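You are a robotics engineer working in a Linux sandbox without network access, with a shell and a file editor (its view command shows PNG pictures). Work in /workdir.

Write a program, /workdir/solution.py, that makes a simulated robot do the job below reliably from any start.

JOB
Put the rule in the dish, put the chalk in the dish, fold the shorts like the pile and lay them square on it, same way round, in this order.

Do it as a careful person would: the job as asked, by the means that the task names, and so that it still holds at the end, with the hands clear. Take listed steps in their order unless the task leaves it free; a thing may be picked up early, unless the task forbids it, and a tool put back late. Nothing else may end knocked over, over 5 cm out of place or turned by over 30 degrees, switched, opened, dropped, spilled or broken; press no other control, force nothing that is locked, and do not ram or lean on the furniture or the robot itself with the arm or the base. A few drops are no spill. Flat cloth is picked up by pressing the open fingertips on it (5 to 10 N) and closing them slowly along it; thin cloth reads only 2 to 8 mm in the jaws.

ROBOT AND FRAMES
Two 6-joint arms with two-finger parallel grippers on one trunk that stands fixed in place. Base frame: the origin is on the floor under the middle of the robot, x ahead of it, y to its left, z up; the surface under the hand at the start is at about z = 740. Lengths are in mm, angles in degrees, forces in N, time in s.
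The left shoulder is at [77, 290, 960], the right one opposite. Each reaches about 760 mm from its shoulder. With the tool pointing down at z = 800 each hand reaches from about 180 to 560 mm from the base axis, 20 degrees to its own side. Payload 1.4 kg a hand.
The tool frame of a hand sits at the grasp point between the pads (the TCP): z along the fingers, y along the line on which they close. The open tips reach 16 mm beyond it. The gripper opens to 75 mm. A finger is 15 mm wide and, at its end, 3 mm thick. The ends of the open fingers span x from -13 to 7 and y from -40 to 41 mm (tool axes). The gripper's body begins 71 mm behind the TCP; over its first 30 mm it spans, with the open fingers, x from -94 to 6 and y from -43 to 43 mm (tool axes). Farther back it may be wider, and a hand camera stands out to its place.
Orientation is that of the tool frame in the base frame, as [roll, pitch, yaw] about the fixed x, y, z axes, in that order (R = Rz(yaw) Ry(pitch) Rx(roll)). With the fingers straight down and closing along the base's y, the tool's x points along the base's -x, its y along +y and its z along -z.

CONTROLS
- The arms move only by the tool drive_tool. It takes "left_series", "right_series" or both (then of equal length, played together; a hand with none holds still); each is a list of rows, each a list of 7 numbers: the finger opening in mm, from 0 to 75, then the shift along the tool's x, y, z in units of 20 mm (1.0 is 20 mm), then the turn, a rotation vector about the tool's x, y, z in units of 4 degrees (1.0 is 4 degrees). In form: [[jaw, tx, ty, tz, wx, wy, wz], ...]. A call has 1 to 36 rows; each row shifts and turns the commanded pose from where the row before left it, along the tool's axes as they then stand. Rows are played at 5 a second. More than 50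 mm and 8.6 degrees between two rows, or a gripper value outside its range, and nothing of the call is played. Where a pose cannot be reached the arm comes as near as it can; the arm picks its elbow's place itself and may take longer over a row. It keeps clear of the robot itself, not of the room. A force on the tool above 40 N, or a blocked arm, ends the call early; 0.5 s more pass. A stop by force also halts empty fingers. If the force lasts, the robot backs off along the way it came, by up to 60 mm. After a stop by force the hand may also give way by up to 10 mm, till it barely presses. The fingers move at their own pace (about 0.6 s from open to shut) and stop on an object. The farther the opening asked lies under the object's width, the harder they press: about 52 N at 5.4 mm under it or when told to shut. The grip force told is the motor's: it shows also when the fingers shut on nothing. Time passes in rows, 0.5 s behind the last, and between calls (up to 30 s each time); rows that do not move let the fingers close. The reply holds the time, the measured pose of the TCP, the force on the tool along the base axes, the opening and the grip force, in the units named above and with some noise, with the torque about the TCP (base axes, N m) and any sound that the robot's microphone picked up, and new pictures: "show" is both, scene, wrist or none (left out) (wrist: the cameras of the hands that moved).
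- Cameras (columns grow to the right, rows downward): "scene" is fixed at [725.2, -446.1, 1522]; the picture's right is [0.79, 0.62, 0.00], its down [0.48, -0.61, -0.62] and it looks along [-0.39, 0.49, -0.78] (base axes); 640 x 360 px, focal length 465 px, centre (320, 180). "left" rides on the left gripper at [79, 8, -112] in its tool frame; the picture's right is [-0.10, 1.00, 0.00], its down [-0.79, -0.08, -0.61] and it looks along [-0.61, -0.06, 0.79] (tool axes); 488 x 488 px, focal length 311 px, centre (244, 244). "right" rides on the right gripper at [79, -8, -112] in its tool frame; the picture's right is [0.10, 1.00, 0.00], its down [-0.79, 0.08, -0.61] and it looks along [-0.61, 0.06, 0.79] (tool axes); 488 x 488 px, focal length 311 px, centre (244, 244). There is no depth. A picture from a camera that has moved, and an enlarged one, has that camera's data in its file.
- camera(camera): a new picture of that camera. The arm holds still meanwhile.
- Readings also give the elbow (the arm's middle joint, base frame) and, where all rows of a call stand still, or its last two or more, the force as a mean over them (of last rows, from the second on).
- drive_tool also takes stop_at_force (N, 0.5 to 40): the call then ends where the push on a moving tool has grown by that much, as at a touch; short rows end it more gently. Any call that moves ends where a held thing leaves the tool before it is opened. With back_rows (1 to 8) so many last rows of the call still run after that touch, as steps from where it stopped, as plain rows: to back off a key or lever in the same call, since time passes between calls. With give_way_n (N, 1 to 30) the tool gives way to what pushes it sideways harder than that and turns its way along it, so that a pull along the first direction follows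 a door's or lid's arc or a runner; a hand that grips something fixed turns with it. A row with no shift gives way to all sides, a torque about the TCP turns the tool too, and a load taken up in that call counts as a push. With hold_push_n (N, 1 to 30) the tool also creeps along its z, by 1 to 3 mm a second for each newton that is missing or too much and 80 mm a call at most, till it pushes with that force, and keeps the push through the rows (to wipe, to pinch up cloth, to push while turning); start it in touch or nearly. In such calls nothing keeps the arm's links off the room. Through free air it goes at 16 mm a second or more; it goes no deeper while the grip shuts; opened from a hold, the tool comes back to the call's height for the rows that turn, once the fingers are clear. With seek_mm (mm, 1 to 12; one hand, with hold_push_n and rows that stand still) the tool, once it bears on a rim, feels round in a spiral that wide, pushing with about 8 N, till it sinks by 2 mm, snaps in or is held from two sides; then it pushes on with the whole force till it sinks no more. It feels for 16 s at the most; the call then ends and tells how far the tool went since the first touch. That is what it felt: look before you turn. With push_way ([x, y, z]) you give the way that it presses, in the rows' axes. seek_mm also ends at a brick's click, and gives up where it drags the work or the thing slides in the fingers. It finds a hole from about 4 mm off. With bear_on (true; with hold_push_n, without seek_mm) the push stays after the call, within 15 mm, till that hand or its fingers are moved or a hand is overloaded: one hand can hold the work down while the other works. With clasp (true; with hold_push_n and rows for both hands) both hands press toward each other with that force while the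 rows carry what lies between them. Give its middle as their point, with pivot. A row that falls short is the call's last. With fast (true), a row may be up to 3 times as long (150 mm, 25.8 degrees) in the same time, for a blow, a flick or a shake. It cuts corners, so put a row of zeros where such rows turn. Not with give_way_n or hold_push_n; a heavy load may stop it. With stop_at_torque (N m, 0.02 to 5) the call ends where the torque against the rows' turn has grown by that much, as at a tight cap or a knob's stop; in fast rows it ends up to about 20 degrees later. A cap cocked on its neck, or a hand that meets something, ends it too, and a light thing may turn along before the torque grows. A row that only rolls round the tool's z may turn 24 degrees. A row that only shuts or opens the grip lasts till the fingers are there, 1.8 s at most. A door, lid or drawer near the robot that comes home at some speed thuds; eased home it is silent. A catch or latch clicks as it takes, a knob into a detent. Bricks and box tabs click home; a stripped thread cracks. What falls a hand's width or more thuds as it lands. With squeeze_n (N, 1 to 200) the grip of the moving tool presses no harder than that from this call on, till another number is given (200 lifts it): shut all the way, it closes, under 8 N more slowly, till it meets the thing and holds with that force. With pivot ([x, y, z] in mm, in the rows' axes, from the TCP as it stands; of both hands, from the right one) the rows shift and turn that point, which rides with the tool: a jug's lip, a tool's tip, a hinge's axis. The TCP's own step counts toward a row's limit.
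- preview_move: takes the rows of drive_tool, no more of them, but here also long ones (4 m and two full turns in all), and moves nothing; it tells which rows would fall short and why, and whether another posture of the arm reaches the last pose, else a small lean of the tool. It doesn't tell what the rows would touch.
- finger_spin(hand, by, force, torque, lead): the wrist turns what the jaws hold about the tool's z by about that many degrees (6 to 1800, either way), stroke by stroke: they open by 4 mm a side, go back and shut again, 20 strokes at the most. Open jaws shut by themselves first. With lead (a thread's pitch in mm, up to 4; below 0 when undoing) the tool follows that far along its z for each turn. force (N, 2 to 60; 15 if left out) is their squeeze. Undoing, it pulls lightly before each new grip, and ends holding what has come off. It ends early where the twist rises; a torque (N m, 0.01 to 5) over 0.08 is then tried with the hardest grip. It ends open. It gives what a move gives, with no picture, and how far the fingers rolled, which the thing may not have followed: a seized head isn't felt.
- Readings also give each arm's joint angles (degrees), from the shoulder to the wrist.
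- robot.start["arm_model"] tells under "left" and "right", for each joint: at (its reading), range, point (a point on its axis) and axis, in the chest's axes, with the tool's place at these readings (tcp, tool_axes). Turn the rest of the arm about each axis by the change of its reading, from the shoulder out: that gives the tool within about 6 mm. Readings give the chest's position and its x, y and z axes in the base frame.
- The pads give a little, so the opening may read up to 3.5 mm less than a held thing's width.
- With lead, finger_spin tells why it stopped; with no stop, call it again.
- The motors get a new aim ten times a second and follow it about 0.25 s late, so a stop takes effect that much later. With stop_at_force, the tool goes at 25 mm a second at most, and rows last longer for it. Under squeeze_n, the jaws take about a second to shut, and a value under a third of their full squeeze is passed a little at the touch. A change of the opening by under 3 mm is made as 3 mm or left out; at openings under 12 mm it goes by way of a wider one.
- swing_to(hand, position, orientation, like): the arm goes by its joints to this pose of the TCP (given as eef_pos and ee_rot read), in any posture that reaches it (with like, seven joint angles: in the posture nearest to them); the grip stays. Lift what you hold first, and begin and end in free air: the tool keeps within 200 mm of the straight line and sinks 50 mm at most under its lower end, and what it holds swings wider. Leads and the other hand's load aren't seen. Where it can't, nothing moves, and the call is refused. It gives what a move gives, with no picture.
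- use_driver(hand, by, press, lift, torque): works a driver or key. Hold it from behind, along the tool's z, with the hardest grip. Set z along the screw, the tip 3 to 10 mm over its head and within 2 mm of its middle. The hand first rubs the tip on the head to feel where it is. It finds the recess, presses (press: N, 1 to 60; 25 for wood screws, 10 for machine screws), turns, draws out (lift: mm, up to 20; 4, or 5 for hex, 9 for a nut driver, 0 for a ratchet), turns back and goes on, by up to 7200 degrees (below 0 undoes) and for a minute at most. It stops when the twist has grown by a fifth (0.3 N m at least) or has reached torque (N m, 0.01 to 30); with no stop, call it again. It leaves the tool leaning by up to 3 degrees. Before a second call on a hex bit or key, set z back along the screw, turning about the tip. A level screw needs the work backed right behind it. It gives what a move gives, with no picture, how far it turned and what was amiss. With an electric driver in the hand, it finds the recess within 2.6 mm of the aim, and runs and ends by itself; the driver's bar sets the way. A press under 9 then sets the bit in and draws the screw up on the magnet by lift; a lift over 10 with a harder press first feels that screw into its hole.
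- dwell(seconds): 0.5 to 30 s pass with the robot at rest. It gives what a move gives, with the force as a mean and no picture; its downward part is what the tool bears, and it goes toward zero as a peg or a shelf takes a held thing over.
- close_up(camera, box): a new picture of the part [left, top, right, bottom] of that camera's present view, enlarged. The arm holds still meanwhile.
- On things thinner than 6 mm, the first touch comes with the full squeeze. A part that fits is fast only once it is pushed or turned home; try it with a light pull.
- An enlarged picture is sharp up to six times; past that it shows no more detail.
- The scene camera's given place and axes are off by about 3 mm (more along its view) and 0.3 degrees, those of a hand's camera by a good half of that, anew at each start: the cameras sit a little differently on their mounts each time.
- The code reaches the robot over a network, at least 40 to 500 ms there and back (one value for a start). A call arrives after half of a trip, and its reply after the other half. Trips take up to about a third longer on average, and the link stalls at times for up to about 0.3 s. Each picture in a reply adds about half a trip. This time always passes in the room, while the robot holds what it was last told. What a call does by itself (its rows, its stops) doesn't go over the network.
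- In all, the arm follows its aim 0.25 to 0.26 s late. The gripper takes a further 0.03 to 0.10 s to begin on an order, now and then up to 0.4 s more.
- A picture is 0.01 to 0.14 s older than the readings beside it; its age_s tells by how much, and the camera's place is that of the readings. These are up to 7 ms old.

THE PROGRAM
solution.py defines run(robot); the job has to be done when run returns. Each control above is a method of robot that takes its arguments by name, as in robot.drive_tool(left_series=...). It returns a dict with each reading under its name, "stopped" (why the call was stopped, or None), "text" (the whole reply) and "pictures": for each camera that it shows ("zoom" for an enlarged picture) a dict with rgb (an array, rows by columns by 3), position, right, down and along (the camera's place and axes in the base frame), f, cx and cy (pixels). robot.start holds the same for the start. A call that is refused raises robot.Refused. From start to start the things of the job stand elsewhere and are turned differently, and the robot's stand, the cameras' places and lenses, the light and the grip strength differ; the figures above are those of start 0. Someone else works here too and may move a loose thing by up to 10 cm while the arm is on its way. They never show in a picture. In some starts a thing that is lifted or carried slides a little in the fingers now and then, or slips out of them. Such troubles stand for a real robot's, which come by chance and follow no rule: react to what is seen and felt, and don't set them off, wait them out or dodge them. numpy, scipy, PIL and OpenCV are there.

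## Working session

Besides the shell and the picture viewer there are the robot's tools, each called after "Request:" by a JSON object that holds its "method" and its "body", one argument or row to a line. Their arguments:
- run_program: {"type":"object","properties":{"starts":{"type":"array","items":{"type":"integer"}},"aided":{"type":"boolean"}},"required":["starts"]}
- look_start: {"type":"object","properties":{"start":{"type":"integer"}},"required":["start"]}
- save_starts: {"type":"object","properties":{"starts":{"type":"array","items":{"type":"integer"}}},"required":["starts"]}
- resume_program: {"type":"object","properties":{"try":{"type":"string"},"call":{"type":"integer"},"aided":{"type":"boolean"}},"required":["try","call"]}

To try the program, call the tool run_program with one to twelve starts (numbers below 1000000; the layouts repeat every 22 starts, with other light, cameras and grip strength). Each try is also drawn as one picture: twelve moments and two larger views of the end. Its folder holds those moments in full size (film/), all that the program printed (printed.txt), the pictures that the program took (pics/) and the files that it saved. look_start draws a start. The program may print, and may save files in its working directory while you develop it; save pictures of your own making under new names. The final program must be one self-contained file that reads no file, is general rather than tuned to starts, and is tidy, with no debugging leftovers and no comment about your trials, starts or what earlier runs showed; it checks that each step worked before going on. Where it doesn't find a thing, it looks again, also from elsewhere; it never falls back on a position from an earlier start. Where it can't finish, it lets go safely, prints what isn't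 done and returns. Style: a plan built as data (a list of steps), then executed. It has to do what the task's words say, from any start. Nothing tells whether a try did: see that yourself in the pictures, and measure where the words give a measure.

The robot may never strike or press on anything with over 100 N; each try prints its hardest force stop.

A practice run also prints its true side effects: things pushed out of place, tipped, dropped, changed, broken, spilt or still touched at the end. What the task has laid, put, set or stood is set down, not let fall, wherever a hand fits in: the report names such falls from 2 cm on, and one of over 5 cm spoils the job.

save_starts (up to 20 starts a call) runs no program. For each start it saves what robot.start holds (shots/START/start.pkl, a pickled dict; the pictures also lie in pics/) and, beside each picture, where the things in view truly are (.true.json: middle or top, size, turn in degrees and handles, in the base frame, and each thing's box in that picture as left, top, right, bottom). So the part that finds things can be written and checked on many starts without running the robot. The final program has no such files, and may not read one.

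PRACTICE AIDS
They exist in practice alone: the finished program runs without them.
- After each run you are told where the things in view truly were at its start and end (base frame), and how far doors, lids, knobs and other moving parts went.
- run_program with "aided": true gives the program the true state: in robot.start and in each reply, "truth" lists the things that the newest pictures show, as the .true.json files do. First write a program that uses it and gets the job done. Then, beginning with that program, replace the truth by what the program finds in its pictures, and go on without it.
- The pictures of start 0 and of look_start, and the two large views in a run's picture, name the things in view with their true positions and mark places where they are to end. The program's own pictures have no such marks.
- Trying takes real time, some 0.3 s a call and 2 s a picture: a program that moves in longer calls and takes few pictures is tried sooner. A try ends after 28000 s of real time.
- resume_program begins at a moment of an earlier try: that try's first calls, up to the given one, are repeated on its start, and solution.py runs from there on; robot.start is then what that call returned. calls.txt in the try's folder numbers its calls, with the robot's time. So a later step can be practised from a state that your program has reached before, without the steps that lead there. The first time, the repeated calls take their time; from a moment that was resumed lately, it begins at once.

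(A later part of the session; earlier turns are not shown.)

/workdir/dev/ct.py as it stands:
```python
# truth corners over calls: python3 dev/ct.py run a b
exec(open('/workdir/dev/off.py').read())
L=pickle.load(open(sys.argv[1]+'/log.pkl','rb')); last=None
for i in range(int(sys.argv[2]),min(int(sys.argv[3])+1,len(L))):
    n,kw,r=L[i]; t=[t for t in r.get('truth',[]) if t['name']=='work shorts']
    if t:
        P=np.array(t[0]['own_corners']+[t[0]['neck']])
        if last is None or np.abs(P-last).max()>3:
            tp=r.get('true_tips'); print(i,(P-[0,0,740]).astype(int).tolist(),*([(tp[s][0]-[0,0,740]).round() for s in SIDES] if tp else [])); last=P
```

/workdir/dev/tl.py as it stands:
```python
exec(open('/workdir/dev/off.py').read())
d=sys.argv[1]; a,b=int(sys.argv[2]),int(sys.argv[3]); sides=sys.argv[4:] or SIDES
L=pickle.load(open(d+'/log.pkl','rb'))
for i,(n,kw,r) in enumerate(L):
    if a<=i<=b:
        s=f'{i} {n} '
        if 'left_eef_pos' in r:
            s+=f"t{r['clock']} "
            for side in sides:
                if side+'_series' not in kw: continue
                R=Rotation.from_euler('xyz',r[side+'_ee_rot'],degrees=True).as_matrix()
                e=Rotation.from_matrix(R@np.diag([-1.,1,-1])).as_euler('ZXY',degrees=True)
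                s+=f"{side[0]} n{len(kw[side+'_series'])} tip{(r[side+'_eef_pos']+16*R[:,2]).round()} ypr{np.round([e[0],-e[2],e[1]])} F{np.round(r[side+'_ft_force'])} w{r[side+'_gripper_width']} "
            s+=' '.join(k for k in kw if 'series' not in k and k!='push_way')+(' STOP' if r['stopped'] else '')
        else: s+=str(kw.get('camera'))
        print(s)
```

```bash
cd /workdir && cat > dev/sum.sh <<'E'
#!/bin/bash
cd /workdir
for d in runs/$1_start*; do echo "--- ${d##*start} $(grep -o -E "$2" $d/my.txt | head -${3:-1} | tr '\n' ' ')"; grep -E "need [1-9]|result|LAID|Failed|Error|  ! .*stopped|halved \[" $d/my.txt | sed -e 's/np.float64//g; s/{.left.*//; s/\([0-9]\.[0-9]\)[0-9]*/\1/g; s/, /,/g; s/; the commanded.*//' | cut -c1-230; done
E
chmod +x dev/sum.sh; dev/sum.sh 039 "'skew': [0-9]+"
```

```text
--- 10 'skew': 4 
S1 result hem [22.   1.4] waist [-6.2  8.9] z [762. 742. 744. 764.] top 766.0
halved [-187.1 -316. ] [300.5  -0.7] [(-8.4),(-7.1),(-2.1)]
S2 result F(696.0 -50.0 0.3) corners [[-269,-280],[-97,-318],[0,0],[-260,-11]] own [[-124,-316],[-97,-318],[0,-195],[-6,-186]] top 785.0
LAID corners [[-282,-282],[-98,-330],[-4,-2],[-262,-9]] own [[-115,-312],[-98,-330],[4,-196],[-6,-193],[-4,-2]] z [773,778,774,795,788] top 800.0 | seen [-9.6 -3.1] 1.1 pile est [ 1.4 -7.4] -0.7 275
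--- 12 'skew': 9 
S1 result hem [12.7  6.7] waist [-2.6 -7.2] z [763. 742. 743. 763.] top 770.0
halved [-188.4 -321.1] [297.3  -9.6] [(-17.5),(-14.3),(-11.2)]
S2 result F(716.0 -60.0 -3.6) corners [[-102,-309],[0,7],[-257,-2],[-278,-274]] own [[-131,-305],[-102,-309],[0,-173],[1,-196]] top 792.0
LAID corners [[-100,-319],[-17,3],[-286,-26],[-291,-298]] own [[-123,-314],[-100,-319],[-2,-172],[-7,-201],[-17,-5]] z [770,776,775,788,796] top 800.0 | seen [-24.9   5.9] 4.9 pile est [-5.1 -4.7] 0.5 269
--- 13 'skew': 4 
   need 30 49.0 
S1 result hem [29.2  9.5] waist [-11.8  10.2] z [768. 744. 744. 764.] top 770.0
halved [-187.4 -315.5] [300.1  -0.6] [(-8.0),(-7.3),(-2.6)]
S2 result F(701.0 -41.0 5.7) corners [[-289,-268],[-100,-307],[0,0],[-253,4]] own [[-155,-276],[-100,-307],[0,-193],[-13,-189]] top 780.0
LAID corners [[-278,-293],[-83,-331],[-14,-1],[-272,-32]] own [[-133,-204],[-83,-331],[13,-185],[-1,-191],[-15,0]] z [774,766,772,792,794] top 806.0 | seen [-18.   -0.4] 5.8 pile est [-4.7 -7.8] 0.1 275
--- 16 'skew': 4 
S1 result hem [17.6  8.8] waist [-6.3  6.7] z [764. 743. 745. 764.] top 766.0
halved [-187.8 -315.5] [302.5  -4.2] [(-8.4),(-8.2),(-5.7)]
S2 result F(694.0 -70.0 -3.8) corners [[-65,-305],[0,0],[-252,2],[-256,-273]] own [[-98,-309],[-65,-305],[0,-194],[-4,-188]] top 783.0
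LAID corners [[-64,-309],[-7,6],[-268,-9],[-270,-277]] own [[-83,-292],[-64,-309],[9,-187],[0,-185],[-7,6]] z [773,773,774,794,784] top 799.0 | seen [-14.    9.2] 4.2 pile est [ -1.7 -11. ] -0.3 274
--- 18 'skew': 9 
   need 120 58.4 
   need 30 53.4 
   need 5 59.7 
S1 result hem [110.3  69. ] waist [-41.5  21.7] z [755. 726. 745. 792.] top 799.0
halved [-188.4 -313.8] [304.1   3.3] [(1.5),(-5.5),(-13.2)]
S2 result F(704.0 -94.0 -10.8) corners [[-94,-314],[0,3],[-262,4],[-273,-270]] own [[-254,-253],[-94,-314],[0,-197],[-19,-163]] top 818.0
LAID corners [[8,-221],[15,-16],[-242,-3],[-266,-294]] own [[-216,-240],[-152,-157],[8,-221],[-9,-179],[14,-22]] z [773,773,772,810,772] top 849.0 | seen [ 0.4 -9.1] -1.9 pile est [-0.1 -4.9] -0.2 275
--- 19 'skew': 4 
S1 result hem [13.  -1.7] waist [-7.8 -7.2] z [766. 742. 744. 768.] top 770.0
halved [-186.9 -320.2] [303.2 -11.3] [(-14.6),(-13.1),(-11.9)]
S2 result F(709.0 -68.0 -2.9) corners [[-92,-294],[1,7],[-266,2],[-279,-270]] own [[-105,-303],[-92,-294],[0,-177],[-5,-193]] top 787.0
LAID corners [[-284,-299],[-89,-323],[2,-23],[-262,-25]] own [[-96,-315],[-89,-323],[8,-200],[-7,-229],[2,-34]] z [772,783,773,789,793] top 803.0 | seen [ -2.3 -12.8] -0.1 pile est [ 7.3 -7.1] -1.0 275
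--- 21 'skew': 9 
  ! call 88 stopped in row 1 (left hand): the arm was blocked (arm near the other arm)
S1 result hem [46.4 44.7] waist [-26.8  -6. ] z [763. 743. 745. 766.] top 797.0
halved [-185.7 -314.8] [303.5  -2.9] [(-4.1),(-10.7),(-16.8)]
S2 result F(722.0 -128.0 -11.2) corners [[0,-186],[1,1],[-269,2],[-268,-274]] own [[-203,-268],[-110,-290],[0,-186],[-24,-193]] top 818.0
    raise Failed(f'the {self.side} hand cannot reach {tip.round()}')
<run_path>.Failed: the right hand cannot reach [ 502. -822.  810.]
--- 3 'skew': 4 
S1 result hem [13.5 11.7] waist [-4.4  8.8] z [764. 743. 744. 762.] top 766.0
halved [-187.  -314.5] [302.3  -0.2] [(-7.1),(-6.4),(-2.7)]
S2 result F(711.0 -73.0 -6.4) corners [[-74,-308],[0,0],[-257,-3],[-257,-281]] own [[-99,-295],[-74,-308],[0,-196],[-3,-189]] top 787.0
LAID corners [[-271,-293],[-80,-327],[11,-20],[-257,-12]] own [[-100,-311],[-80,-327],[5,-214],[-4,-212],[11,-20]] z [773,777,773,792,788] top 800.0 | seen [  1.7 -16.3] -1.7 pile est [ -1.2 -10.4] -1.1 275
--- 46 'skew': 9 
S1 result hem [22.6  9.1] waist [-5.5 10.8] z [769. 743. 744. 762.] top 769.0
halved [-187.6 -315.4] [299.4   0.6] [(-5.3),(-3.1),(-1.3)]
S2 result F(704.0 -73.0 -5.9) corners [[-95,-315],[0,0],[-252,1],[-269,-276]] own [[-126,-313],[-95,-315],[0,-195],[-8,-188]] top 783.0
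LAID corners [[-278,-290],[-100,-330],[-1,-10],[-261,-16]] own [[-151,-186],[-100,-330],[6,-201],[-7,-202],[-1,-10]] z [774,771,773,794,789] top 809.0 | seen [ -8.  -10.3] 1.1 pile est [ 0.1 -6.2] -0.6 276
--- 5 'skew': 9 
S1 result hem [ 4.3 24. ] waist [-8.9  7.1] z [764. 742. 745. 769.] top 772.0
halved [-187.2 -312.1] [292.8  -5.8] [(-11.9),(-9.8),(-7.8)]
S2 result F(692.0 -38.0 3.2) corners [[-268,-285],[-104,-318],[0,0],[-257,1]] own [[-121,-298],[-104,-318],[0,-194],[-9,-185]] top 783.0
LAID corners [[-286,-286],[-123,-334],[6,-13],[-258,-2]] own [[-129,-297],[-123,-334],[1,-207],[-11,-201],[6,-13]] z [773,765,776,801,784] top 802.0 | seen [ 0.6 -9.2] -2.6 pile est [  3.7 -11.9] -1.1 274
--- 6 'skew': 4 
S1 result hem [24.   1.3] waist [-5.5  8.7] z [763. 742. 743. 765.] top 769.0
halved [-188.3 -318.8] [300.6  -4.6] [(-13.7),(-10.8),(-6.7)]
S2 result F(706.0 -89.0 -5.6) corners [[-103,-316],[0,0],[-268,-9],[-272,-278]] own [[-131,-307],[-103,-316],[0,-194],[-7,-189]] top 784.0
LAID corners [[-95,-306],[-5,-3],[-274,-15],[-285,-280]] own [[-121,-217],[-95,-306],[4,-191],[-6,-195],[-5,-3]] z [773,774,773,795,791] top 808.0 | seen [-7.8 -3.4] 0.5 pile est [ 7.2 -5.2] -0.5 276
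--- 8 'skew': 9 
   need 35 43.3 
S1 result hem [27.8 38.7] waist [-31.2 125.6] z [746. 742. 745. 763.] top 778.0
halved [-187.7 -319. ] [303.9 -10.7] [(-25.8),(-18.3),(-12.6)]
S2 result F(741.0 -89.0 -4.4) corners [[0,-198],[1,0],[-253,-10],[-256,-278]] own [[-181,-265],[-109,-310],[0,-198],[-30,-77]] top 788.0
LAID corners [[-270,-282],[-7,-178],[-36,16],[-285,-34]] own [[-61,-49],[-136,-205],[-7,-178],[-62,-61],[-36,16]] z [773,773,775,811,778] top 825.0 | seen [-28.5  17.1] 2.4 pile est [-1.7 -7.9] -0.4 276
```

```bash
cd /workdir && python3 dev/tl.py runs/039_start21 80 95 | cut -c1-200; python3 dev/ct.py runs/039_start21 76 96; grep -E "track 8|  ! " runs/039_start21/my.txt | cut -c1-250; echo; grep -E "  ! |need" runs/039_start8/my.txt | cut -c1-250; python3 dev/tl.py runs/039_start8 92 135 | grep -v camera| cut -c1-200;  python3 dev/ct.py runs/039_start8 60 135
```

```text
80 drive_tool t173.6 l n12 tip[333. 150. 985.] ypr[ -4.  -3. -49.] F[-4. -1. -1.] w2.8 r n12 tip[673.  66. 880.] ypr[-7. 53. 30.] F[-4. -2.  0.] w4.3 
81 drive_tool t177.5 l n15 tip[ 296. -163.  910.] ypr[ -4.  -5. -67.] F[-1.  4.  1.] w2.8 r n15 tip[ 653. -152.  832.] ypr[ -3.  39. -15.] F[-3.  0.  1.] w4.2 
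82 camera left
83 camera right
84 camera scene
85 drive_tool t182.4 l n13 tip[ 313. -288.  780.] ypr[ -3.   2. -61.] F[ 5. 11.  6.] w2.8 r n13 tip[ 650. -216.  746.] ypr[  4.  31. -34.] F[-17.  -6.   6.] w4.3 
86 drive_tool t184.1 l n4 tip[ 313. -288.  779.] ypr[ -3.   1. -60.] F[6. 9. 6.] w2.8 r n4 tip[ 650. -216.  745.] ypr[  4.  31. -34.] F[-17.  -7.   5.] w4.3 
87 drive_tool t185.7 l n4 tip[ 311. -288.  778.] ypr[ -2.   4. -61.] F[15.  6.  4.] w2.8 r n4 tip[ 633. -219.  728.] ypr[  9.  22. -35.] F[  0.  -4. -10.] w4.2 
88 drive_tool t186.6 l n4 tip[ 320. -288.  780.] ypr[ -3.   7. -61.] F[3. 1. 1.] w2.8 r n4 tip[ 641. -219.  736.] ypr[  8.  24. -35.] F[3. 1. 3.] w4.2  STOP
89 drive_tool t188.4 l n5 tip[ 276. -284.  793.] ypr[  2. -10. -59.] F[-0. -1. -3.] w29.8 r n5 tip[ 667. -208.  777.] ypr[ -0.  37. -32.] F[-9. -3.  5.] w30.0 
90 drive_tool t190.1 l n4 tip[ 281. -284.  798.] ypr[  1. -10. -59.] F[-3.  2. -2.] w29.8 r n4 tip[ 662. -202.  768.] ypr[  1.  35. -31.] F[-9. -3.  1.] w30.2 
91 drive_tool t191.7 l n4 tip[ 283. -285.  799.] ypr[  1.  -9. -59.] F[-3.  4.  1.] w29.8 r n4 tip[ 664. -203.  769.] ypr[  0.  36. -30.] F[-6. -4.  1.] w30.2 
92 drive_tool t194.4 l n9 tip[ 278. -365.  837.] ypr[ -0.  -9. -60.] F[-3.  5.  2.] w29.8 r n9 tip[ 660. -282.  791.] ypr[  0.  35. -30.] F[ 5.  2. -2.] w30.2 
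93 drive_tool t196.2 l n5 tip[ 291. -315.  931.] ypr[  1. -10. -60.] F[ 4. -6. -1.] w29.8 r n5 tip[ 627. -260.  901.] ypr[  1.  35. -29.] F[ 2. -0. -2.] w30.2 
94 drive_tool t201.1 l n20 tip[ 312.  292. 1001.] ypr[ 1. 13. -2.] F[ 2. -0.  1.] w74.9 r n20 tip[ 273. -587.  971.] ypr[-49.   7.  -2.] F[ 4. -4.  1.] w75.0 
95 close_up scene
76 [[293, 78, 14], [207, -553, 5], [684, -468, 5], [719, -78, 10], [701, -271, 2]] [312.  48.  19.] [640. -66.   3.]
78 [[294, 80, 15], [210, -529, 4], [697, -451, 5], [720, -58, 13], [714, -252, 2]] [313.  50.  18.] [651. -68.   0.]
79 [[293, 81, 15], [210, -529, 4], [698, -449, 5], [710, -56, 18], [712, -250, 2]] [312.  50.  19.] [643. -68.   8.]
80 [[316, 172, 218], [242, -329, 5], [725, -235, 5], [733, 65, 167], [735, -37, 9]] [333. 154. 243.] [666.  71. 148.]
81 [[286, -144, 125], [242, -328, 4], [726, -232, 5], [719, -138, 107], [735, -36, 8]] [ 301. -159.  156.] [ 652. -147.   96.]
85 [[307, -250, 8], [242, -328, 3], [728, -240, 5], [709, -224, 35], [735, -56, 20]] [ 320. -280.   21.] [ 648. -213.    7.]
87 [[309, -248, 11], [246, -326, 4], [732, -241, 5], [718, -217, 41], [740, -54, 17]] [ 318. -279.   19.] [ 632. -216.  -13.]
88 [[308, -252, 9], [246, -327, 2], [728, -244, 5], [702, -225, 40], [740, -62, 21]] [ 327. -279.   20.] [ 639. -216.   -5.]
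89 [[287, -277, 10], [247, -328, 3], [722, -242, 5], [697, -245, 27], [742, -59, 16]] [ 283. -275.   34.] [ 665. -205.   39.]
90 [[291, -281, 23], [247, -328, 3], [725, -240, 4], [699, -246, 24], [742, -58, 16]] [ 288. -276.   39.] [ 660. -199.   30.]
92 [[283, -278, 23], [235, -321, 3], [722, -282, 5], [695, -287, 26], [753, -102, 20]] [ 285. -358.   75.] [ 659. -280.   55.]
   track 84 F(445.0 -28.0 -5.0) -> F(439.0 -18.7 -2.1) sd [1.  0.8 0.3] z 743.4 truth [[-148, -133], [-186, -316], [295, -203], [284, -108], [296, -6]]
  ! call 88 stopped in row 1 (left hand): the arm was blocked (arm near the other arm); the commanded pose is now the measured one ['left hand out of reach, approached as far as the arm can: row 1 (row 1: the arm would meet the other arm; short by 9.

   need 35 43.37832799141197 {'left': Grip(along=np.float64(-131.24616666359876), frame=F(462.9 -208.6 -5.6)), 'right': Grip(along=np.float64(217.3715000994536), frame=F(465.6 -208.4 -5.1))}
   need 0 34.685653016787626 {'left': Grip(along=np.float64(-131.24616666359876), frame=F(445.0 -207.4 -6.2)), 'right': Grip(along=np.float64(193.3715000994536), frame=F(447.5 -212.4 -3.5))}
  ! call 134 None ['right hand out of reach, approached as far as the arm can: row 1 (row 1: the arm would meet the other arm; short by 13.0 mm and 0.0 degrees)']
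  ! call 138 None ['left hand out of reach, approached as far as the arm can: row 4 (row 4: the arm is stretched; short by 12.0 mm and 0.0 degrees)']
92 drive_tool t180.9 l n1 tip[348. 104. 857.] ypr[-8. -7. -2.] F[1. 0. 1.] w75.0 
94 drive_tool t183.2 l n7 tip[347. 117. 757.] ypr[-8. -7. -2.] F[ 0. -1.  3.] w57.0 
95 drive_tool t184.5 l n3 tip[346. 118. 749.] ypr[-8. -7. -1.] F[-1.  0.  2.] w57.0 hold_push_n
96 drive_tool t185.8 l n3 tip[345. 118. 743.] ypr[-8. -7. -2.] F[-2.  0.  8.] w57.0 hold_push_n
97 drive_tool t187.2 l n3 tip[345. 118. 742.] ypr[-8. -7. -2.] F[-2.  0.  9.] w57.0 hold_push_n
98 drive_tool t192.5 l n5 tip[343. 113. 743.] ypr[-8. -8. -3.] F[ 4. -2.  9.] w12.1 squeeze_n hold_push_n
99 drive_tool t194.3 l n3 tip[348. 115. 760.] ypr[-8. -7. -2.] F[ 2. -1. -2.] w2.9 
100 drive_tool t200.5 r n26 tip[630.  -0. 857.] ypr[-1. 46.  0.] F[1. 0. 1.] w75.0 
102 drive_tool t202.9 r n7 tip[662.   9. 770.] ypr[-3. 49.  5.] F[-1. -1.  2.] w56.1 
103 drive_tool t204.2 r n3 tip[661.   9. 761.] ypr[-3. 49.  5.] F[1. 2. 1.] w56.1 hold_push_n
104 drive_tool t205.4 r n3 tip[665.  11. 756.] ypr[-3. 50.  6.] F[-8. -2.  6.] w56.1 hold_push_n
105 drive_tool t206.8 r n3 tip[667.  12. 756.] ypr[-4. 50.  6.] F[-6. -3.  8.] w56.1 hold_push_n
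106 drive_tool t213.2 r n5 tip[677.  12. 753.] ypr[-4. 53.  7.] F[-8. -6. 10.] w0.0 squeeze_n hold_push_n
107 drive_tool t215.3 r n4 tip[679.  23. 757.] ypr[-3. 54.  9.] F[2. 5. 9.] w56.1 
108 drive_tool t217.1 r n5 tip[621.  16. 841.] ypr[-3. 50.  7.] F[ 7.  4. -1.] w56.1 
109 drive_tool t218.6 r n1 tip[643.  12. 840.] ypr[-4. 49.  7.] F[-9. -6.  1.] w75.0 
111 drive_tool t221.5 r n7 tip[664.  36. 758.] ypr[-1. 51.  8.] F[2. 2. 6.] w56.1 
112 drive_tool t223.0 r n4 tip[661.  38. 760.] ypr[-0. 51.  8.] F[8. 5. 2.] w56.1 
113 drive_tool t224.6 r n4 tip[655.  37. 760.] ypr[-0. 51.  8.] F[10.  6. -0.] w56.1 
114 drive_tool t225.9 r n3 tip[655.  37. 758.] ypr[-0. 51.  8.] F[ 0. -0.  5.] w56.1 hold_push_n
115 drive_tool t231.0 r n5 tip[666.  40. 754.] ypr[-1. 54.  9.] F[-8. -6.  9.] w0.0 squeeze_n hold_push_n
116 drive_tool t233.1 r n4 tip[668.  53. 759.] ypr[ 1. 55. 11.] F[-6. -2.  8.] w55.7 
117 drive_tool t234.9 r n5 tip[606.  38. 840.] ypr[ 1. 50.  9.] F[ 6.  5. -1.] w55.9 
118 drive_tool t235.9 r n1 tip[628.  36. 839.] ypr[ 0. 50.  7.] F[-8. -6.  1.] w74.8 
120 drive_tool t238.3 r n7 tip[651.  60. 761.] ypr[ 3. 51. 13.] F[-5. -3. 10.] w66.0 
121 drive_tool t239.8 r n4 tip[651.  61. 763.] ypr[ 3. 51. 14.] F[5. 4. 5.] w66.0 
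122 drive_tool t241.2 r n4 tip[648.  62. 765.] ypr[ 4. 51. 14.] F[8. 5. 2.] w66.0 
123 drive_tool t242.6 r n3 tip[648.  63. 762.] ypr[ 4. 51. 14.] F[-8. -5.  8.] w66.0 hold_push_n
124 drive_tool t248.5 r n5 tip[652.  67. 757.] ypr[ 4. 52. 16.] F[-3. -3.  8.] w3.1 squeeze_n hold_push_n
125 drive_tool t249.8 r n3 tip[643.  63. 763.] ypr[ 3. 49. 15.] F[ 9.  6. -2.] w3.1 
126 drive_tool t252.9 l n11 tip[337. 152. 979.] ypr[ -6.  -3. -48.] F[ 2. -1. -4.] w3.3 r n11 tip[629.  85. 891.] ypr[-2. 48. 28.] F[-3. -1. -1.] w2.9 
127 drive_tool t256.7 l n15 tip[ 317. -158.  896.] ypr[ -7.   0. -64.] F[4. 6. 2.] w3.3 r n15 tip[ 611. -140.  829.] ypr[ -2.  32. -12.] F[-13.  -6.  -2.] w2.9 
131 drive_tool t261.2 l n14 tip[ 370. -298.  767.] ypr[ -0.   7. -57.] F[ 5. 20. 10.] w3.3 r n14 tip[ 643. -208.  751.] ypr[  7.  30. -36.] F[-15. -13.   8.] w2.6 
132 drive_tool t262.7 l n4 tip[ 370. -298.  766.] ypr[ -0.   7. -57.] F[ 5. 19. 10.] w3.3 r n4 tip[ 643. -209.  751.] ypr[  7.  31. -36.] F[-14. -12.   7.] w2.6 
133 drive_tool t264.1 l n4 tip[ 365. -297.  765.] ypr[  0.  11. -57.] F[18. 12.  7.] w3.3 r n4 tip[ 649. -206.  752.] ypr[  8.  28. -37.] F[-18. -18.   0.] w2.6 
134 drive_tool t265.1 l n4 tip[ 313. -295.  756.] ypr[  2.   3. -57.] F[12.  7.  3.] w3.3 r n4 tip[ 656. -192.  755.] ypr[  5.  31. -34.] F[-10.  -6.   5.] w2.6 
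135 drive_tool t266.8 l n5 tip[ 293. -304.  786.] ypr[  3. -13. -56.] F[-6.  8.  3.] w30.4 r n5 tip[ 675. -168.  775.] ypr[  3.  38. -24.] F[-2. -1. -2.] w29.7 
60 [[309, 127, 6], [253, -505, 6], [741, -429, 7], [775, -37, 11], [759, -231, 2]] [292. 300. 260.] [ 270. -604.  239.]
65 [[309, 123, 5], [253, -506, 5], [741, -429, 5], [775, -37, 10], [759, -231, 2]] [ 443. -130.    5.] [ 270. -602.  239.]
66 [[307, 126, 3], [253, -506, 4], [740, -427, 5], [771, -37, 10], [756, -228, 2]] [ 430. -132.    6.] [ 270. -602.  239.]
67 [[297, 129, 4], [252, -506, 2], [735, -417, 5], [757, -34, 10], [744, -220, 2]] [ 415. -129.    5.] [ 270. -602.  239.]
90 [[295, 140, 5], [252, -501, 4], [724, -410, 5], [758, -25, 10], [739, -214, 2]] [344.  96.   4.] [ 269. -602.  239.]
98 [[301, 137, 1], [250, -494, 4], [718, -404, 5], [756, -21, 10], [736, -209, 2]] [343. 110.   2.] [ 269. -601.  239.]
99 [[321, 145, 17], [249, -492, 4], [717, -403, 5], [756, -20, 10], [735, -208, 2]] [348. 112.  19.] [ 269. -601.  239.]
105 [[323, 147, 18], [245, -485, 4], [717, -403, 5], [760, -20, 9], [736, -208, 2]] [349. 113.  19.] [667.   3.   6.]
106 [[323, 147, 18], [248, -455, 5], [736, -382, 5], [773, 10, 10], [755, -184, 2]] [349. 113.  19.] [677.   3.   3.]
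108 [[322, 148, 18], [248, -456, 4], [737, -382, 5], [764, 12, 9], [754, -183, 2]] [348. 114.  19.] [622.   8.  92.]
111 [[321, 148, 18], [251, -453, 4], [738, -379, 5], [772, 13, 10], [756, -181, 2]] [348. 114.  20.] [665.  27.   8.]
113 [[322, 148, 18], [251, -453, 4], [739, -378, 5], [768, 16, 10], [756, -180, 2]] [348. 114.  20.] [655.  27.  10.]
115 [[320, 148, 19], [274, -438, 4], [758, -346, 5], [777, 48, 9], [769, -148, 2]] [347. 114.  20.] [667.  31.   3.]
117 [[320, 149, 19], [274, -438, 4], [759, -346, 5], [762, 48, 9], [768, -147, 2]] [347. 114.  20.] [608.  29.  90.]
120 [[319, 148, 18], [274, -437, 4], [760, -347, 5], [778, 46, 10], [769, -149, 2]] [348. 114.  20.] [652.  50.  10.]
124 [[318, 147, 18], [298, -420, 4], [778, -311, 5], [779, 83, 9], [781, -112, 2]] [348. 115.  20.] [654.  57.   6.]
125 [[319, 147, 18], [298, -420, 4], [779, -310, 5], [769, 85, 8], [780, -111, 2]] [348. 115.  20.] [645.  53.  11.]
126 [[313, 179, 218], [284, -354, 4], [750, -214, 5], [661, 139, 36], [743, -15, 2]] [335. 151. 240.] [631.  78. 139.]
127 [[294, -138, 127], [284, -354, 4], [750, -214, 5], [659, -68, 20], [741, -28, 21]] [ 312. -159.  156.] [ 609. -146.   85.]
131 [[343, -293, 5], [282, -353, 3], [767, -257, 5], [713, -142, 26], [768, -70, 19]] [ 367. -297.   24.] [ 640. -214.    8.]
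133 [[345, -294, 5], [285, -352, 3], [771, -260, 5], [720, -146, 26], [773, -73, 18]] [ 362. -295.   22.] [ 647. -212.   10.]
134 [[315, -299, 2], [280, -352, 3], [768, -262, 5], [735, -141, 24], [778, -71, 14]] [ 310. -294.   13.] [ 654. -198.   12.]
135 [[310, -304, 14], [283, -351, 3], [768, -257, 5], [738, -132, 23], [779, -65, 11]] [ 291. -302.   42.] [ 672. -174.   31.]
```

```bash
cd /workdir && ls src dev && wc -l src/*.py && cat src/a_head.py src/b_arm.py
```

```text
dev:
F.npy
ct.py
devlib.py
e1.py
e10.py
e11.py
e12.py
e13.py
e14.py
e15.py
e16.py
e17.py
e18.py
e19.py
e2.py
e20.py
e21.py
e3.py
e4.py
e5.py
e6.py
e7.py
e8.py
e9.py
kin.py
layouts.pkl
lib.py
mk.sh
off.py
ol.py
ortho.py
outline.npy
outline2.npy
p1.py
poses.pkl
poses2.pkl
pv.py
r1.py
s2.py
sheet.py
src_037
sum.sh
t1.py
t10.py
t11.py
t12.py
t13.py
t14.py
t15.py
t16.py
t17.py
t18.py
t19.py
t2.py
t3.py
t4.py
t5.py
t6.py
t7.py
t8.py
t9.py
tl.py
tow2.py
towdata.py
towfit.py
truepose.py
views.pkl

src:
a_head.py
b_arm.py
c_vision.py
d_hands.py
e_things.py
f_cloth.py
g_pile.py
h_plan.py
  121 src/a_head.py
  176 src/b_arm.py
  252 src/c_vision.py
  104 src/d_hands.py
  179 src/e_things.py
  202 src/f_cloth.py
  118 src/g_pile.py
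   40 src/h_plan.py
 1192 total
"""Puts the rule and the chalk in the dish, folds the shorts like the pile and lays them on it.

Lengths are in mm. Angles of hands and things are in degrees, joint angles in radians. All
poses are true poses in the base frame: the arms' joint offsets are found first, from pictures.
"""
from collections import namedtuple

import cv2
import numpy as np
from scipy.ndimage import gaussian_filter1d
from scipy.optimize import least_squares, minimize
from scipy.spatial import cKDTree
from scipy.spatial.transform import Rotation

TABLE = 740.                   # height of the table top
WORKSPACE = np.array([[120., -1100.], [960., 520.]])
PLATE = (180., 885.)           # the robot's mounting plate, with a margin: below this x and this z
FINGER = 16.                   # how far the fingertips reach beyond the TCP
UP = np.array([0., 0., 1.])
SIDES = ('left', 'right')

Pose = namedtuple('Pose', 'tip axes jaw')
Thing = namedtuple('Thing', 'name hues length width height')

RULE = Thing('rule', (38, 62), 125., 16., 22.)
CHALK = Thing('chalk', (200, 245), 75., 22., 22.)
DISH = Thing('dish', (0, 34), 170., 120., 28.)
CLOTH_HUES = (62, 125)
DISH_FLOOR = 4.                # above the table
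GRIP_HEIGHT = 6.               # of the fingertips above a small thing's foot
FINGER_ROOM = 34.              # that a finger needs between the shorts and the dish
TOW_REACH = 695.               # how far from its foot an arm can hold cloth with the hand leaning out
TRAILER_LENGTH = 210.          # towed shorts follow the grip like a trailer of this length,
TRAILER_SKEW = 6.              # which runs straight when pulled by this much off their diagonal,
TRAILER_CLIMB = -6.            # and turns by this much as it climbs the pile
EDGE_BITES = ((56, 44), (56, 44), (66, 56), (75, 66), (75, 80))      # jaw opening, and cloth within it
FOLDING_PLACE = (445, -28), -5     # with the crotch here and so turned, both hands reach both sides of the fold
CARRY_HEIGHT = 45.             # by which a small thing is lifted

# Poses in free air, as fingertip x, y, z and yaw, pitch, roll. The survey's bend each joint both ways.
PARKED = dict(left=(290, 300, 1000, 0, 12, 0), right=(270, -600, 980, -50, 12, 0))
SURVEY = dict(
    left=[(290, 30, 1040, 25, -35, -45), (260, 10, 1070, 50, -15, -30), (290, -40, 1070, -65, 25, 30),
          (310, 20, 840, -50, 40, -30), (430, -40, 920, -145, -35, 35), (560, 70, 870, -115, 30, 40),
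          (450, 110, 1060, -130, 5, 25), (300, 250, 990, -95, 30, 25)],
    right=[(280, -360, 950, -10, 0, 20), (260, -20, 880, -5, 5, -15), (250, -160, 940, 110, -35, -35),
           (520, -210, 870, 90, 5, 0), (410, -380, 940, 90, -25, -25), (510, -380, 1060, 95, 10, -30),
           (500, -220, 980, -80, 0, 15), (350, -260, 960, -115, -20, 40)])


class Failed(Exception):
    """A step that cannot be finished."""


# ---------------------------------------------------------------- geometry

def wrap(angle, full=360.):
    return (angle + full / 2) % full - full / 2


def heading(vector):
    return np.degrees(np.arctan2(vector[1], vector[0]))


def norm(vectors):
    return np.linalg.norm(vectors, axis=-1)


def raised(points, z):
    """Points of the plan at height z."""
    points = np.asarray(points, float)
    return np.concatenate([points, np.broadcast_to(z, points.shape[:-1])[..., None]], -1)


def tool_axes(yaw, pitch=0., roll=0.):
    """Fingers down and closing across yaw; pitch leans the tips along yaw, roll to its left."""
    angles = np.stack(np.broadcast_arrays(yaw, roll, np.negative(pitch)), -1)
    return Rotation.from_euler('ZXY', angles, degrees=True).as_matrix() @ np.diag([-1., 1., -1.])


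def backed(pose, back=0., up=0., jaw=None):
    """A pose drawn back along the fingers and raised."""
    return Pose(pose.tip - back * pose.axes[:, 2] + up * UP, pose.axes, jaw)


def chain(screws, amounts):
    """The rigid motion (turn, shift) of a chain of joints, and where its screws then lie."""
    turn, shift, moved = np.eye(3), np.zeros(3), []
    for screw, amount in zip(screws, amounts):
        axis, slide = screw[:3], screw[3:]
        moved.append(np.r_[turn @ axis, turn @ slide + np.cross(shift, turn @ axis)])
        step = Rotation.from_rotvec(axis * amount).as_matrix()
        shift = shift + turn @ ((np.eye(3) - step) @ np.cross(axis, slide) if axis.any() else slide * amount)
        turn = turn @ step
    return turn, shift, np.array(moved)


def free_screws(centre):
    """Three slides and three turns about a point."""
    return np.block([[np.zeros((3, 3)), np.eye(3)], [np.eye(3), np.cross(centre, np.eye(3))]])


class Frame:
    """A place and a direction on the table: u runs along the direction, v to its left."""

    def __init__(self, origin, angle):
        self.origin, self.angle = np.array(origin, float), float(angle)
        self.u = np.array([np.cos(np.radians(angle)), np.sin(np.radians(angle))])
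        self.v = np.array([-self.u[1], self.u[0]])
        self.axes = np.array([self.u, self.v])

    def world(self, points):
        return self.origin + np.asarray(points, float) @ self.axes

    def local(self, points):
        return (np.asarray(points, float)[..., :2] - self.origin) @ self.axes.T

    def moved(self, u=0., v=0., turn=0.):
        return Frame(self.world([u, v]), self.angle + turn)


# ---------------------------------------------------------------- arms

class Arm:
    """Kinematics and state of one arm.

    Its error is what the readings leave out: a shift and turn of its foot, an offset of each
    joint, and a shift and turn of its camera. The joints also sag under the hand's weight.
    """

    spread = np.r_[7, 4, 2, np.radians([.4, 1.2, .6, .1, 1.2, .3, 2, 1.7, 2]), [1.5] * 3, np.radians([.2] * 3)]
    jitter = np.r_[[.8] * 3, np.radians([.12] * 3)]
    softness = np.radians([0, .23, -.32, .96, .79, 1.74]) / 300      # per mm of lever
    camera, gaze = np.array([79., 0., -128.]), np.array([-.39, 0., .92])      # from the tips, tool axes
    hull = np.array([[106, y, -138] for y in (-25, 25)] + [[-44, y, -216] for y in (-45, 45)]
                    + [[x, y, -87] for x in (-94, 6) for y in (-43, 43)], float)

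    def __init__(self, start, side):
        model = start['arm_model'][side]
        real = norm(model['axis']) > .5
        chest = UP * round(start['chest position'][2])
        axis = np.array(model['axis'])[real]
        axis /= norm(axis)[:, None]
        point = np.array(model['point'])[real] + chest
        self.side, self.error = side, np.zeros(18)
        self.limits = np.radians(model['range'])[real]
        self.foot, self.screws = free_screws(point[0]), np.c_[axis, np.cross(point, axis)]
        self.home_joints = np.radians(model['at'])[real]
        self.home_axes = Rotation.from_matrix(np.transpose(model['tool_axes'])).as_matrix()
        self.home_tip = model['tcp'] + chest + FINGER * self.home_axes[:, 2]

        wrist = point[5] + axis[5] * (axis[5] @ (point[4] - point[5]))
        self.wrist = self.home_axes.T @ (wrist - self.home_tip)
        self.base, self.knots = point[0, :2], point[1:4]
        self.shoulder = norm(point[1, :2] - self.base), point[1, 2]
        self.links = norm(np.diff([point[1], point[2], point[3], wrist], axis=0))
        fingers = self.home_axes[:, 2]
        self.senses = np.sign([axis[0, 2], 1, 1, 1, axis[4] @ np.cross(fingers, axis[1]), axis[5] @ fingers])
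        self.zeros = np.zeros(6)
        self.zeros = self.home_joints - self.inverse(self.home_tip, self.home_axes)[0]
        self.read(start)
        self.command = self.joints

    def read(self, reply):
        axes = Rotation.from_euler('xyz', reply[self.side + '_ee_rot'], degrees=True).as_matrix()
        self.joints = self.inverse(reply[self.side + '_eef_pos'] + FINGER * axes[:, 2], axes)[0]
        self.width = reply[self.side + '_gripper_width']
        self.load = reply[self.side + '_ft_force'][2]

    def forward(self, joints):
        turn, shift, _ = chain(self.screws, joints - self.home_joints)
        return turn @ self.home_tip + shift, turn @ self.home_axes

    def inverse(self, tip, axes):
        """Joint angles for (stacked) poses, and how many mm of stretch the arm has left."""
        wrist = tip + axes @ self.wrist
        swivel = np.arctan2(wrist[..., 1] - self.base[1], wrist[..., 0] - self.base[0])
        out = np.stack([np.cos(swivel), np.sin(swivel), 0 * swivel], -1)
        fingers = axes[..., 2]
        pitch = np.arctan2((fingers * out).sum(-1), -fingers[..., 2])
        swing = np.arcsin(np.clip((fingers * np.cross(UP, out)).sum(-1), -1, 1))
        hinge = out * np.cos(pitch)[..., None] + UP * np.sin(pitch)[..., None]
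        roll = np.arctan2((axes[..., 1] * hinge).sum(-1), -(axes[..., 0] * hinge).sum(-1))
        upper, fore, hand = self.links
        ahead = norm(wrist[..., :2] - self.base) - self.shoulder[0] - hand * np.sin(pitch)
        above = wrist[..., 2] - self.shoulder[1] + hand * np.cos(pitch)
        span = np.hypot(ahead, above)
        elbow = np.arccos(np.clip((span ** 2 - upper ** 2 - fore ** 2) / (2 * upper * fore), -1, 1))
        lean = np.arctan2(ahead, above) - np.arctan2(fore * np.sin(elbow), upper + fore * np.cos(elbow))
        joints = np.stack([swivel, lean, elbow, np.pi - pitch - lean - elbow, swing, roll], -1)
        return wrap(joints * self.senses + self.zeros, 2 * np.pi), upper + fore - span

    def solve(self, tip, axes):
        """The readings at which the hand truly has this pose, and the room (mm or degrees) to a limit."""
        turn, shift, _ = chain(self.foot, self.error[:6])
        joints, stretch = self.inverse((tip - shift) @ turn, turn.T @ axes)
        joints = joints - self.error[6:12]
        room = np.degrees(np.minimum(joints - self.limits[:, 0], self.limits[:, 1] - joints))
        return joints, np.minimum(room.min(-1), stretch)

    def sag(self, joints):
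        turn, shift, screws = chain(self.screws, joints - self.home_joints)
        return -self.softness * (np.cross(screws[:, :3], turn @ self.home_tip + shift) + screws[:, 3:])[:, 2]

    def true(self, joints):
        """The pose that the hand truly has at these readings."""
        turn, shift, _ = chain(self.foot, self.error[:6])
        tip, axes = self.forward(joints + self.error[6:12] + self.sag(joints))
        return Pose(turn @ tip + shift, turn @ axes, None)

    def rebase(self, shift):
        """Notes that the commanded pose lies elsewhere than was thought."""
        tip, axes = self.forward(self.command)
        self.command = self.inverse(tip + shift, axes)[0]

    def camera_chain(self, place):
        """The screws through which the error moves the camera as it now stands, and their sag."""
        turn, shift, screws = chain(self.screws, self.joints - self.home_joints)
        axes = (turn @ self.home_axes).T
        mount = np.block([[np.zeros((3, 3)), axes], [axes, np.cross(place, axes)]])
        return np.r_[self.foot, screws, mount], np.r_[np.zeros(6), self.sag(self.joints), np.zeros(6)]

    def lean(self, tip, yaw, pitch=0., roll=0., level=1., room=8., floor=TABLE + 18):
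        """The pitch and roll nearest to the given ones with which the hand gets to tip, or None.

        level is how much more the roll counts than the pitch; the hand's body stays above floor.
        """
        pitches, rolls = (grid.ravel() for grid in np.meshgrid(pitch + np.arange(-60, 61, 2.),
                                                               roll + np.arange(-60, 61, 2.)))
        axes = tool_axes(yaw, pitches, rolls)
        x, _, z = (tip + self.hull @ axes.transpose(0, 2, 1)).T
        fits = (self.solve(tip, axes)[1] > room) & (z > np.where(x < PLATE[0], PLATE[1], floor)).all(0)
        best = np.where(fits, (pitches - pitch) ** 2 + level * (rolls - roll) ** 2, np.inf).argmin()
        return (pitches[best], rolls[best]) if fits.any() else None

    def reach(self, tip, yaw, pitch=0., roll=0., jaw=None, short=0, **terms):
        """A pose at tip that leans as nearly as asked. If need be, it stays short of tip by up to that much."""
        inward = raised(Frame(self.base, heading(self.base - tip[:2])).u, 0)
        for by in range(0, short + 1, 5):
            lean = self.lean(tip + by * inward, yaw, pitch, roll, **terms)
            if lean:
                return Pose(tip + by * inward, tool_axes(yaw, *lean), jaw)
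        raise Failed(f'the {self.side} hand cannot reach {tip.round()}')

    def aim(self, target, place, other):
        """A pose in free air, clear of the other arm, whose camera looks at target from near place."""
        yaws, pitches, rolls, scales = (grid.ravel() for grid in np.meshgrid(
            np.arange(-180, 180, 10.), np.arange(-45, 46, 7.5), np.arange(-45, 46, 7.5), [.8, 1., 1.25, 1.6]))
        axes = tool_axes(yaws, pitches, rolls)
        cameras = target - axes @ self.gaze * (norm(place - target) * scales)[:, None]
        tips = cameras - axes @ self.camera
        joints, room = self.solve(tips, axes)
        parts = np.stack([tips, cameras, tips + axes @ self.wrist])
        free = ((room > 12) & (parts[..., 2] > TABLE + 120).all(0) & (parts[..., 0] > PLATE[0] + 30).all(0)
                & (cKDTree(other.balls()[:, :3]).query(parts)[0] > 170).all(0))
        if not free.any():
            raise Failed(f'the {self.side} hand cannot look at {target.round()}')
        best = np.where(free, norm(cameras - place) + 12 * norm(joints - self.joints), np.inf).argmin()
        return Pose(tips[best], axes[best], 75.)

    def balls(self):
        """Spheres (x, y, z, radius) that roughly cover the arm as it now stands."""
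        knots = [turn @ point + shift for count, point in enumerate(self.knots, 1)
                 for turn, shift, _ in [chain(self.screws[:count], self.joints - self.home_joints)]]
        tip, axes = self.forward(self.joints)
        knots += [tip + axes @ self.wrist, tip + axes @ [-44, 0, -150]]
        limbs = raised(np.linspace(knots[:-1], knots[1:], 9).reshape(-1, 3), 48.)
        back = np.tile(np.linspace(0, 110, 16), 2)
        radii, signs = 5 + .2 * back, np.repeat([1, -1], 16)
        fingers = np.c_[-.08 * back, signs * (self.width / 2 + radii - 4), -back, radii]
        hand = np.r_[fingers, [[-12, y, -105, 30] for y in range(-45, 46, 15)]]
        return np.r_[limbs, np.c_[tip + hand[:, :3] @ axes.T, hand[:, 3]]]

    def between(self, first, last, count, by_joints):
        """The joint readings along a way in count equal parts, both ends included."""
        parts = np.linspace(0, 1, count + 1)[:, None]
        if by_joints:
            way = self.solve(*first[:2])[0] * (1 - parts) + self.solve(*last[:2])[0] * parts
        else:
            turn = Rotation.from_matrix(first.axes.T @ last.axes).as_rotvec()
            axes = first.axes @ Rotation.from_rotvec(turn * parts).as_matrix()
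            way = self.solve(first.tip * (1 - parts) + last.tip * parts, axes)[0]
        way = way - self.sag(way[0]) * (1 - parts) - self.sag(way[-1]) * parts
        return np.clip(way, self.limits[:, 0] + .02, self.limits[:, 1] - .02)

    def steps(self, way):
        """The shifts (mm) and turns (degrees) of the TCP, in its own axes, along joint readings."""
        tips, axes = map(np.array, zip(*map(self.forward, way)))
        shifts = np.einsum('nji,nj->ni', axes[:-1], np.diff(tips - FINGER * axes[..., 2], axis=0))
        return shifts, Rotation.from_matrix(axes[:-1].transpose(0, 2, 1) @ axes[1:]).as_rotvec(degrees=True)

    def count(self, first, last, step, by_joints):
        """How many rows of at most step mm a way takes."""
        shifts, turns = self.steps(self.between(first, last, 12, by_joints))
        return int(12 * max(norm(shifts).max() / step, norm(turns).max() / 7)) + 1
```

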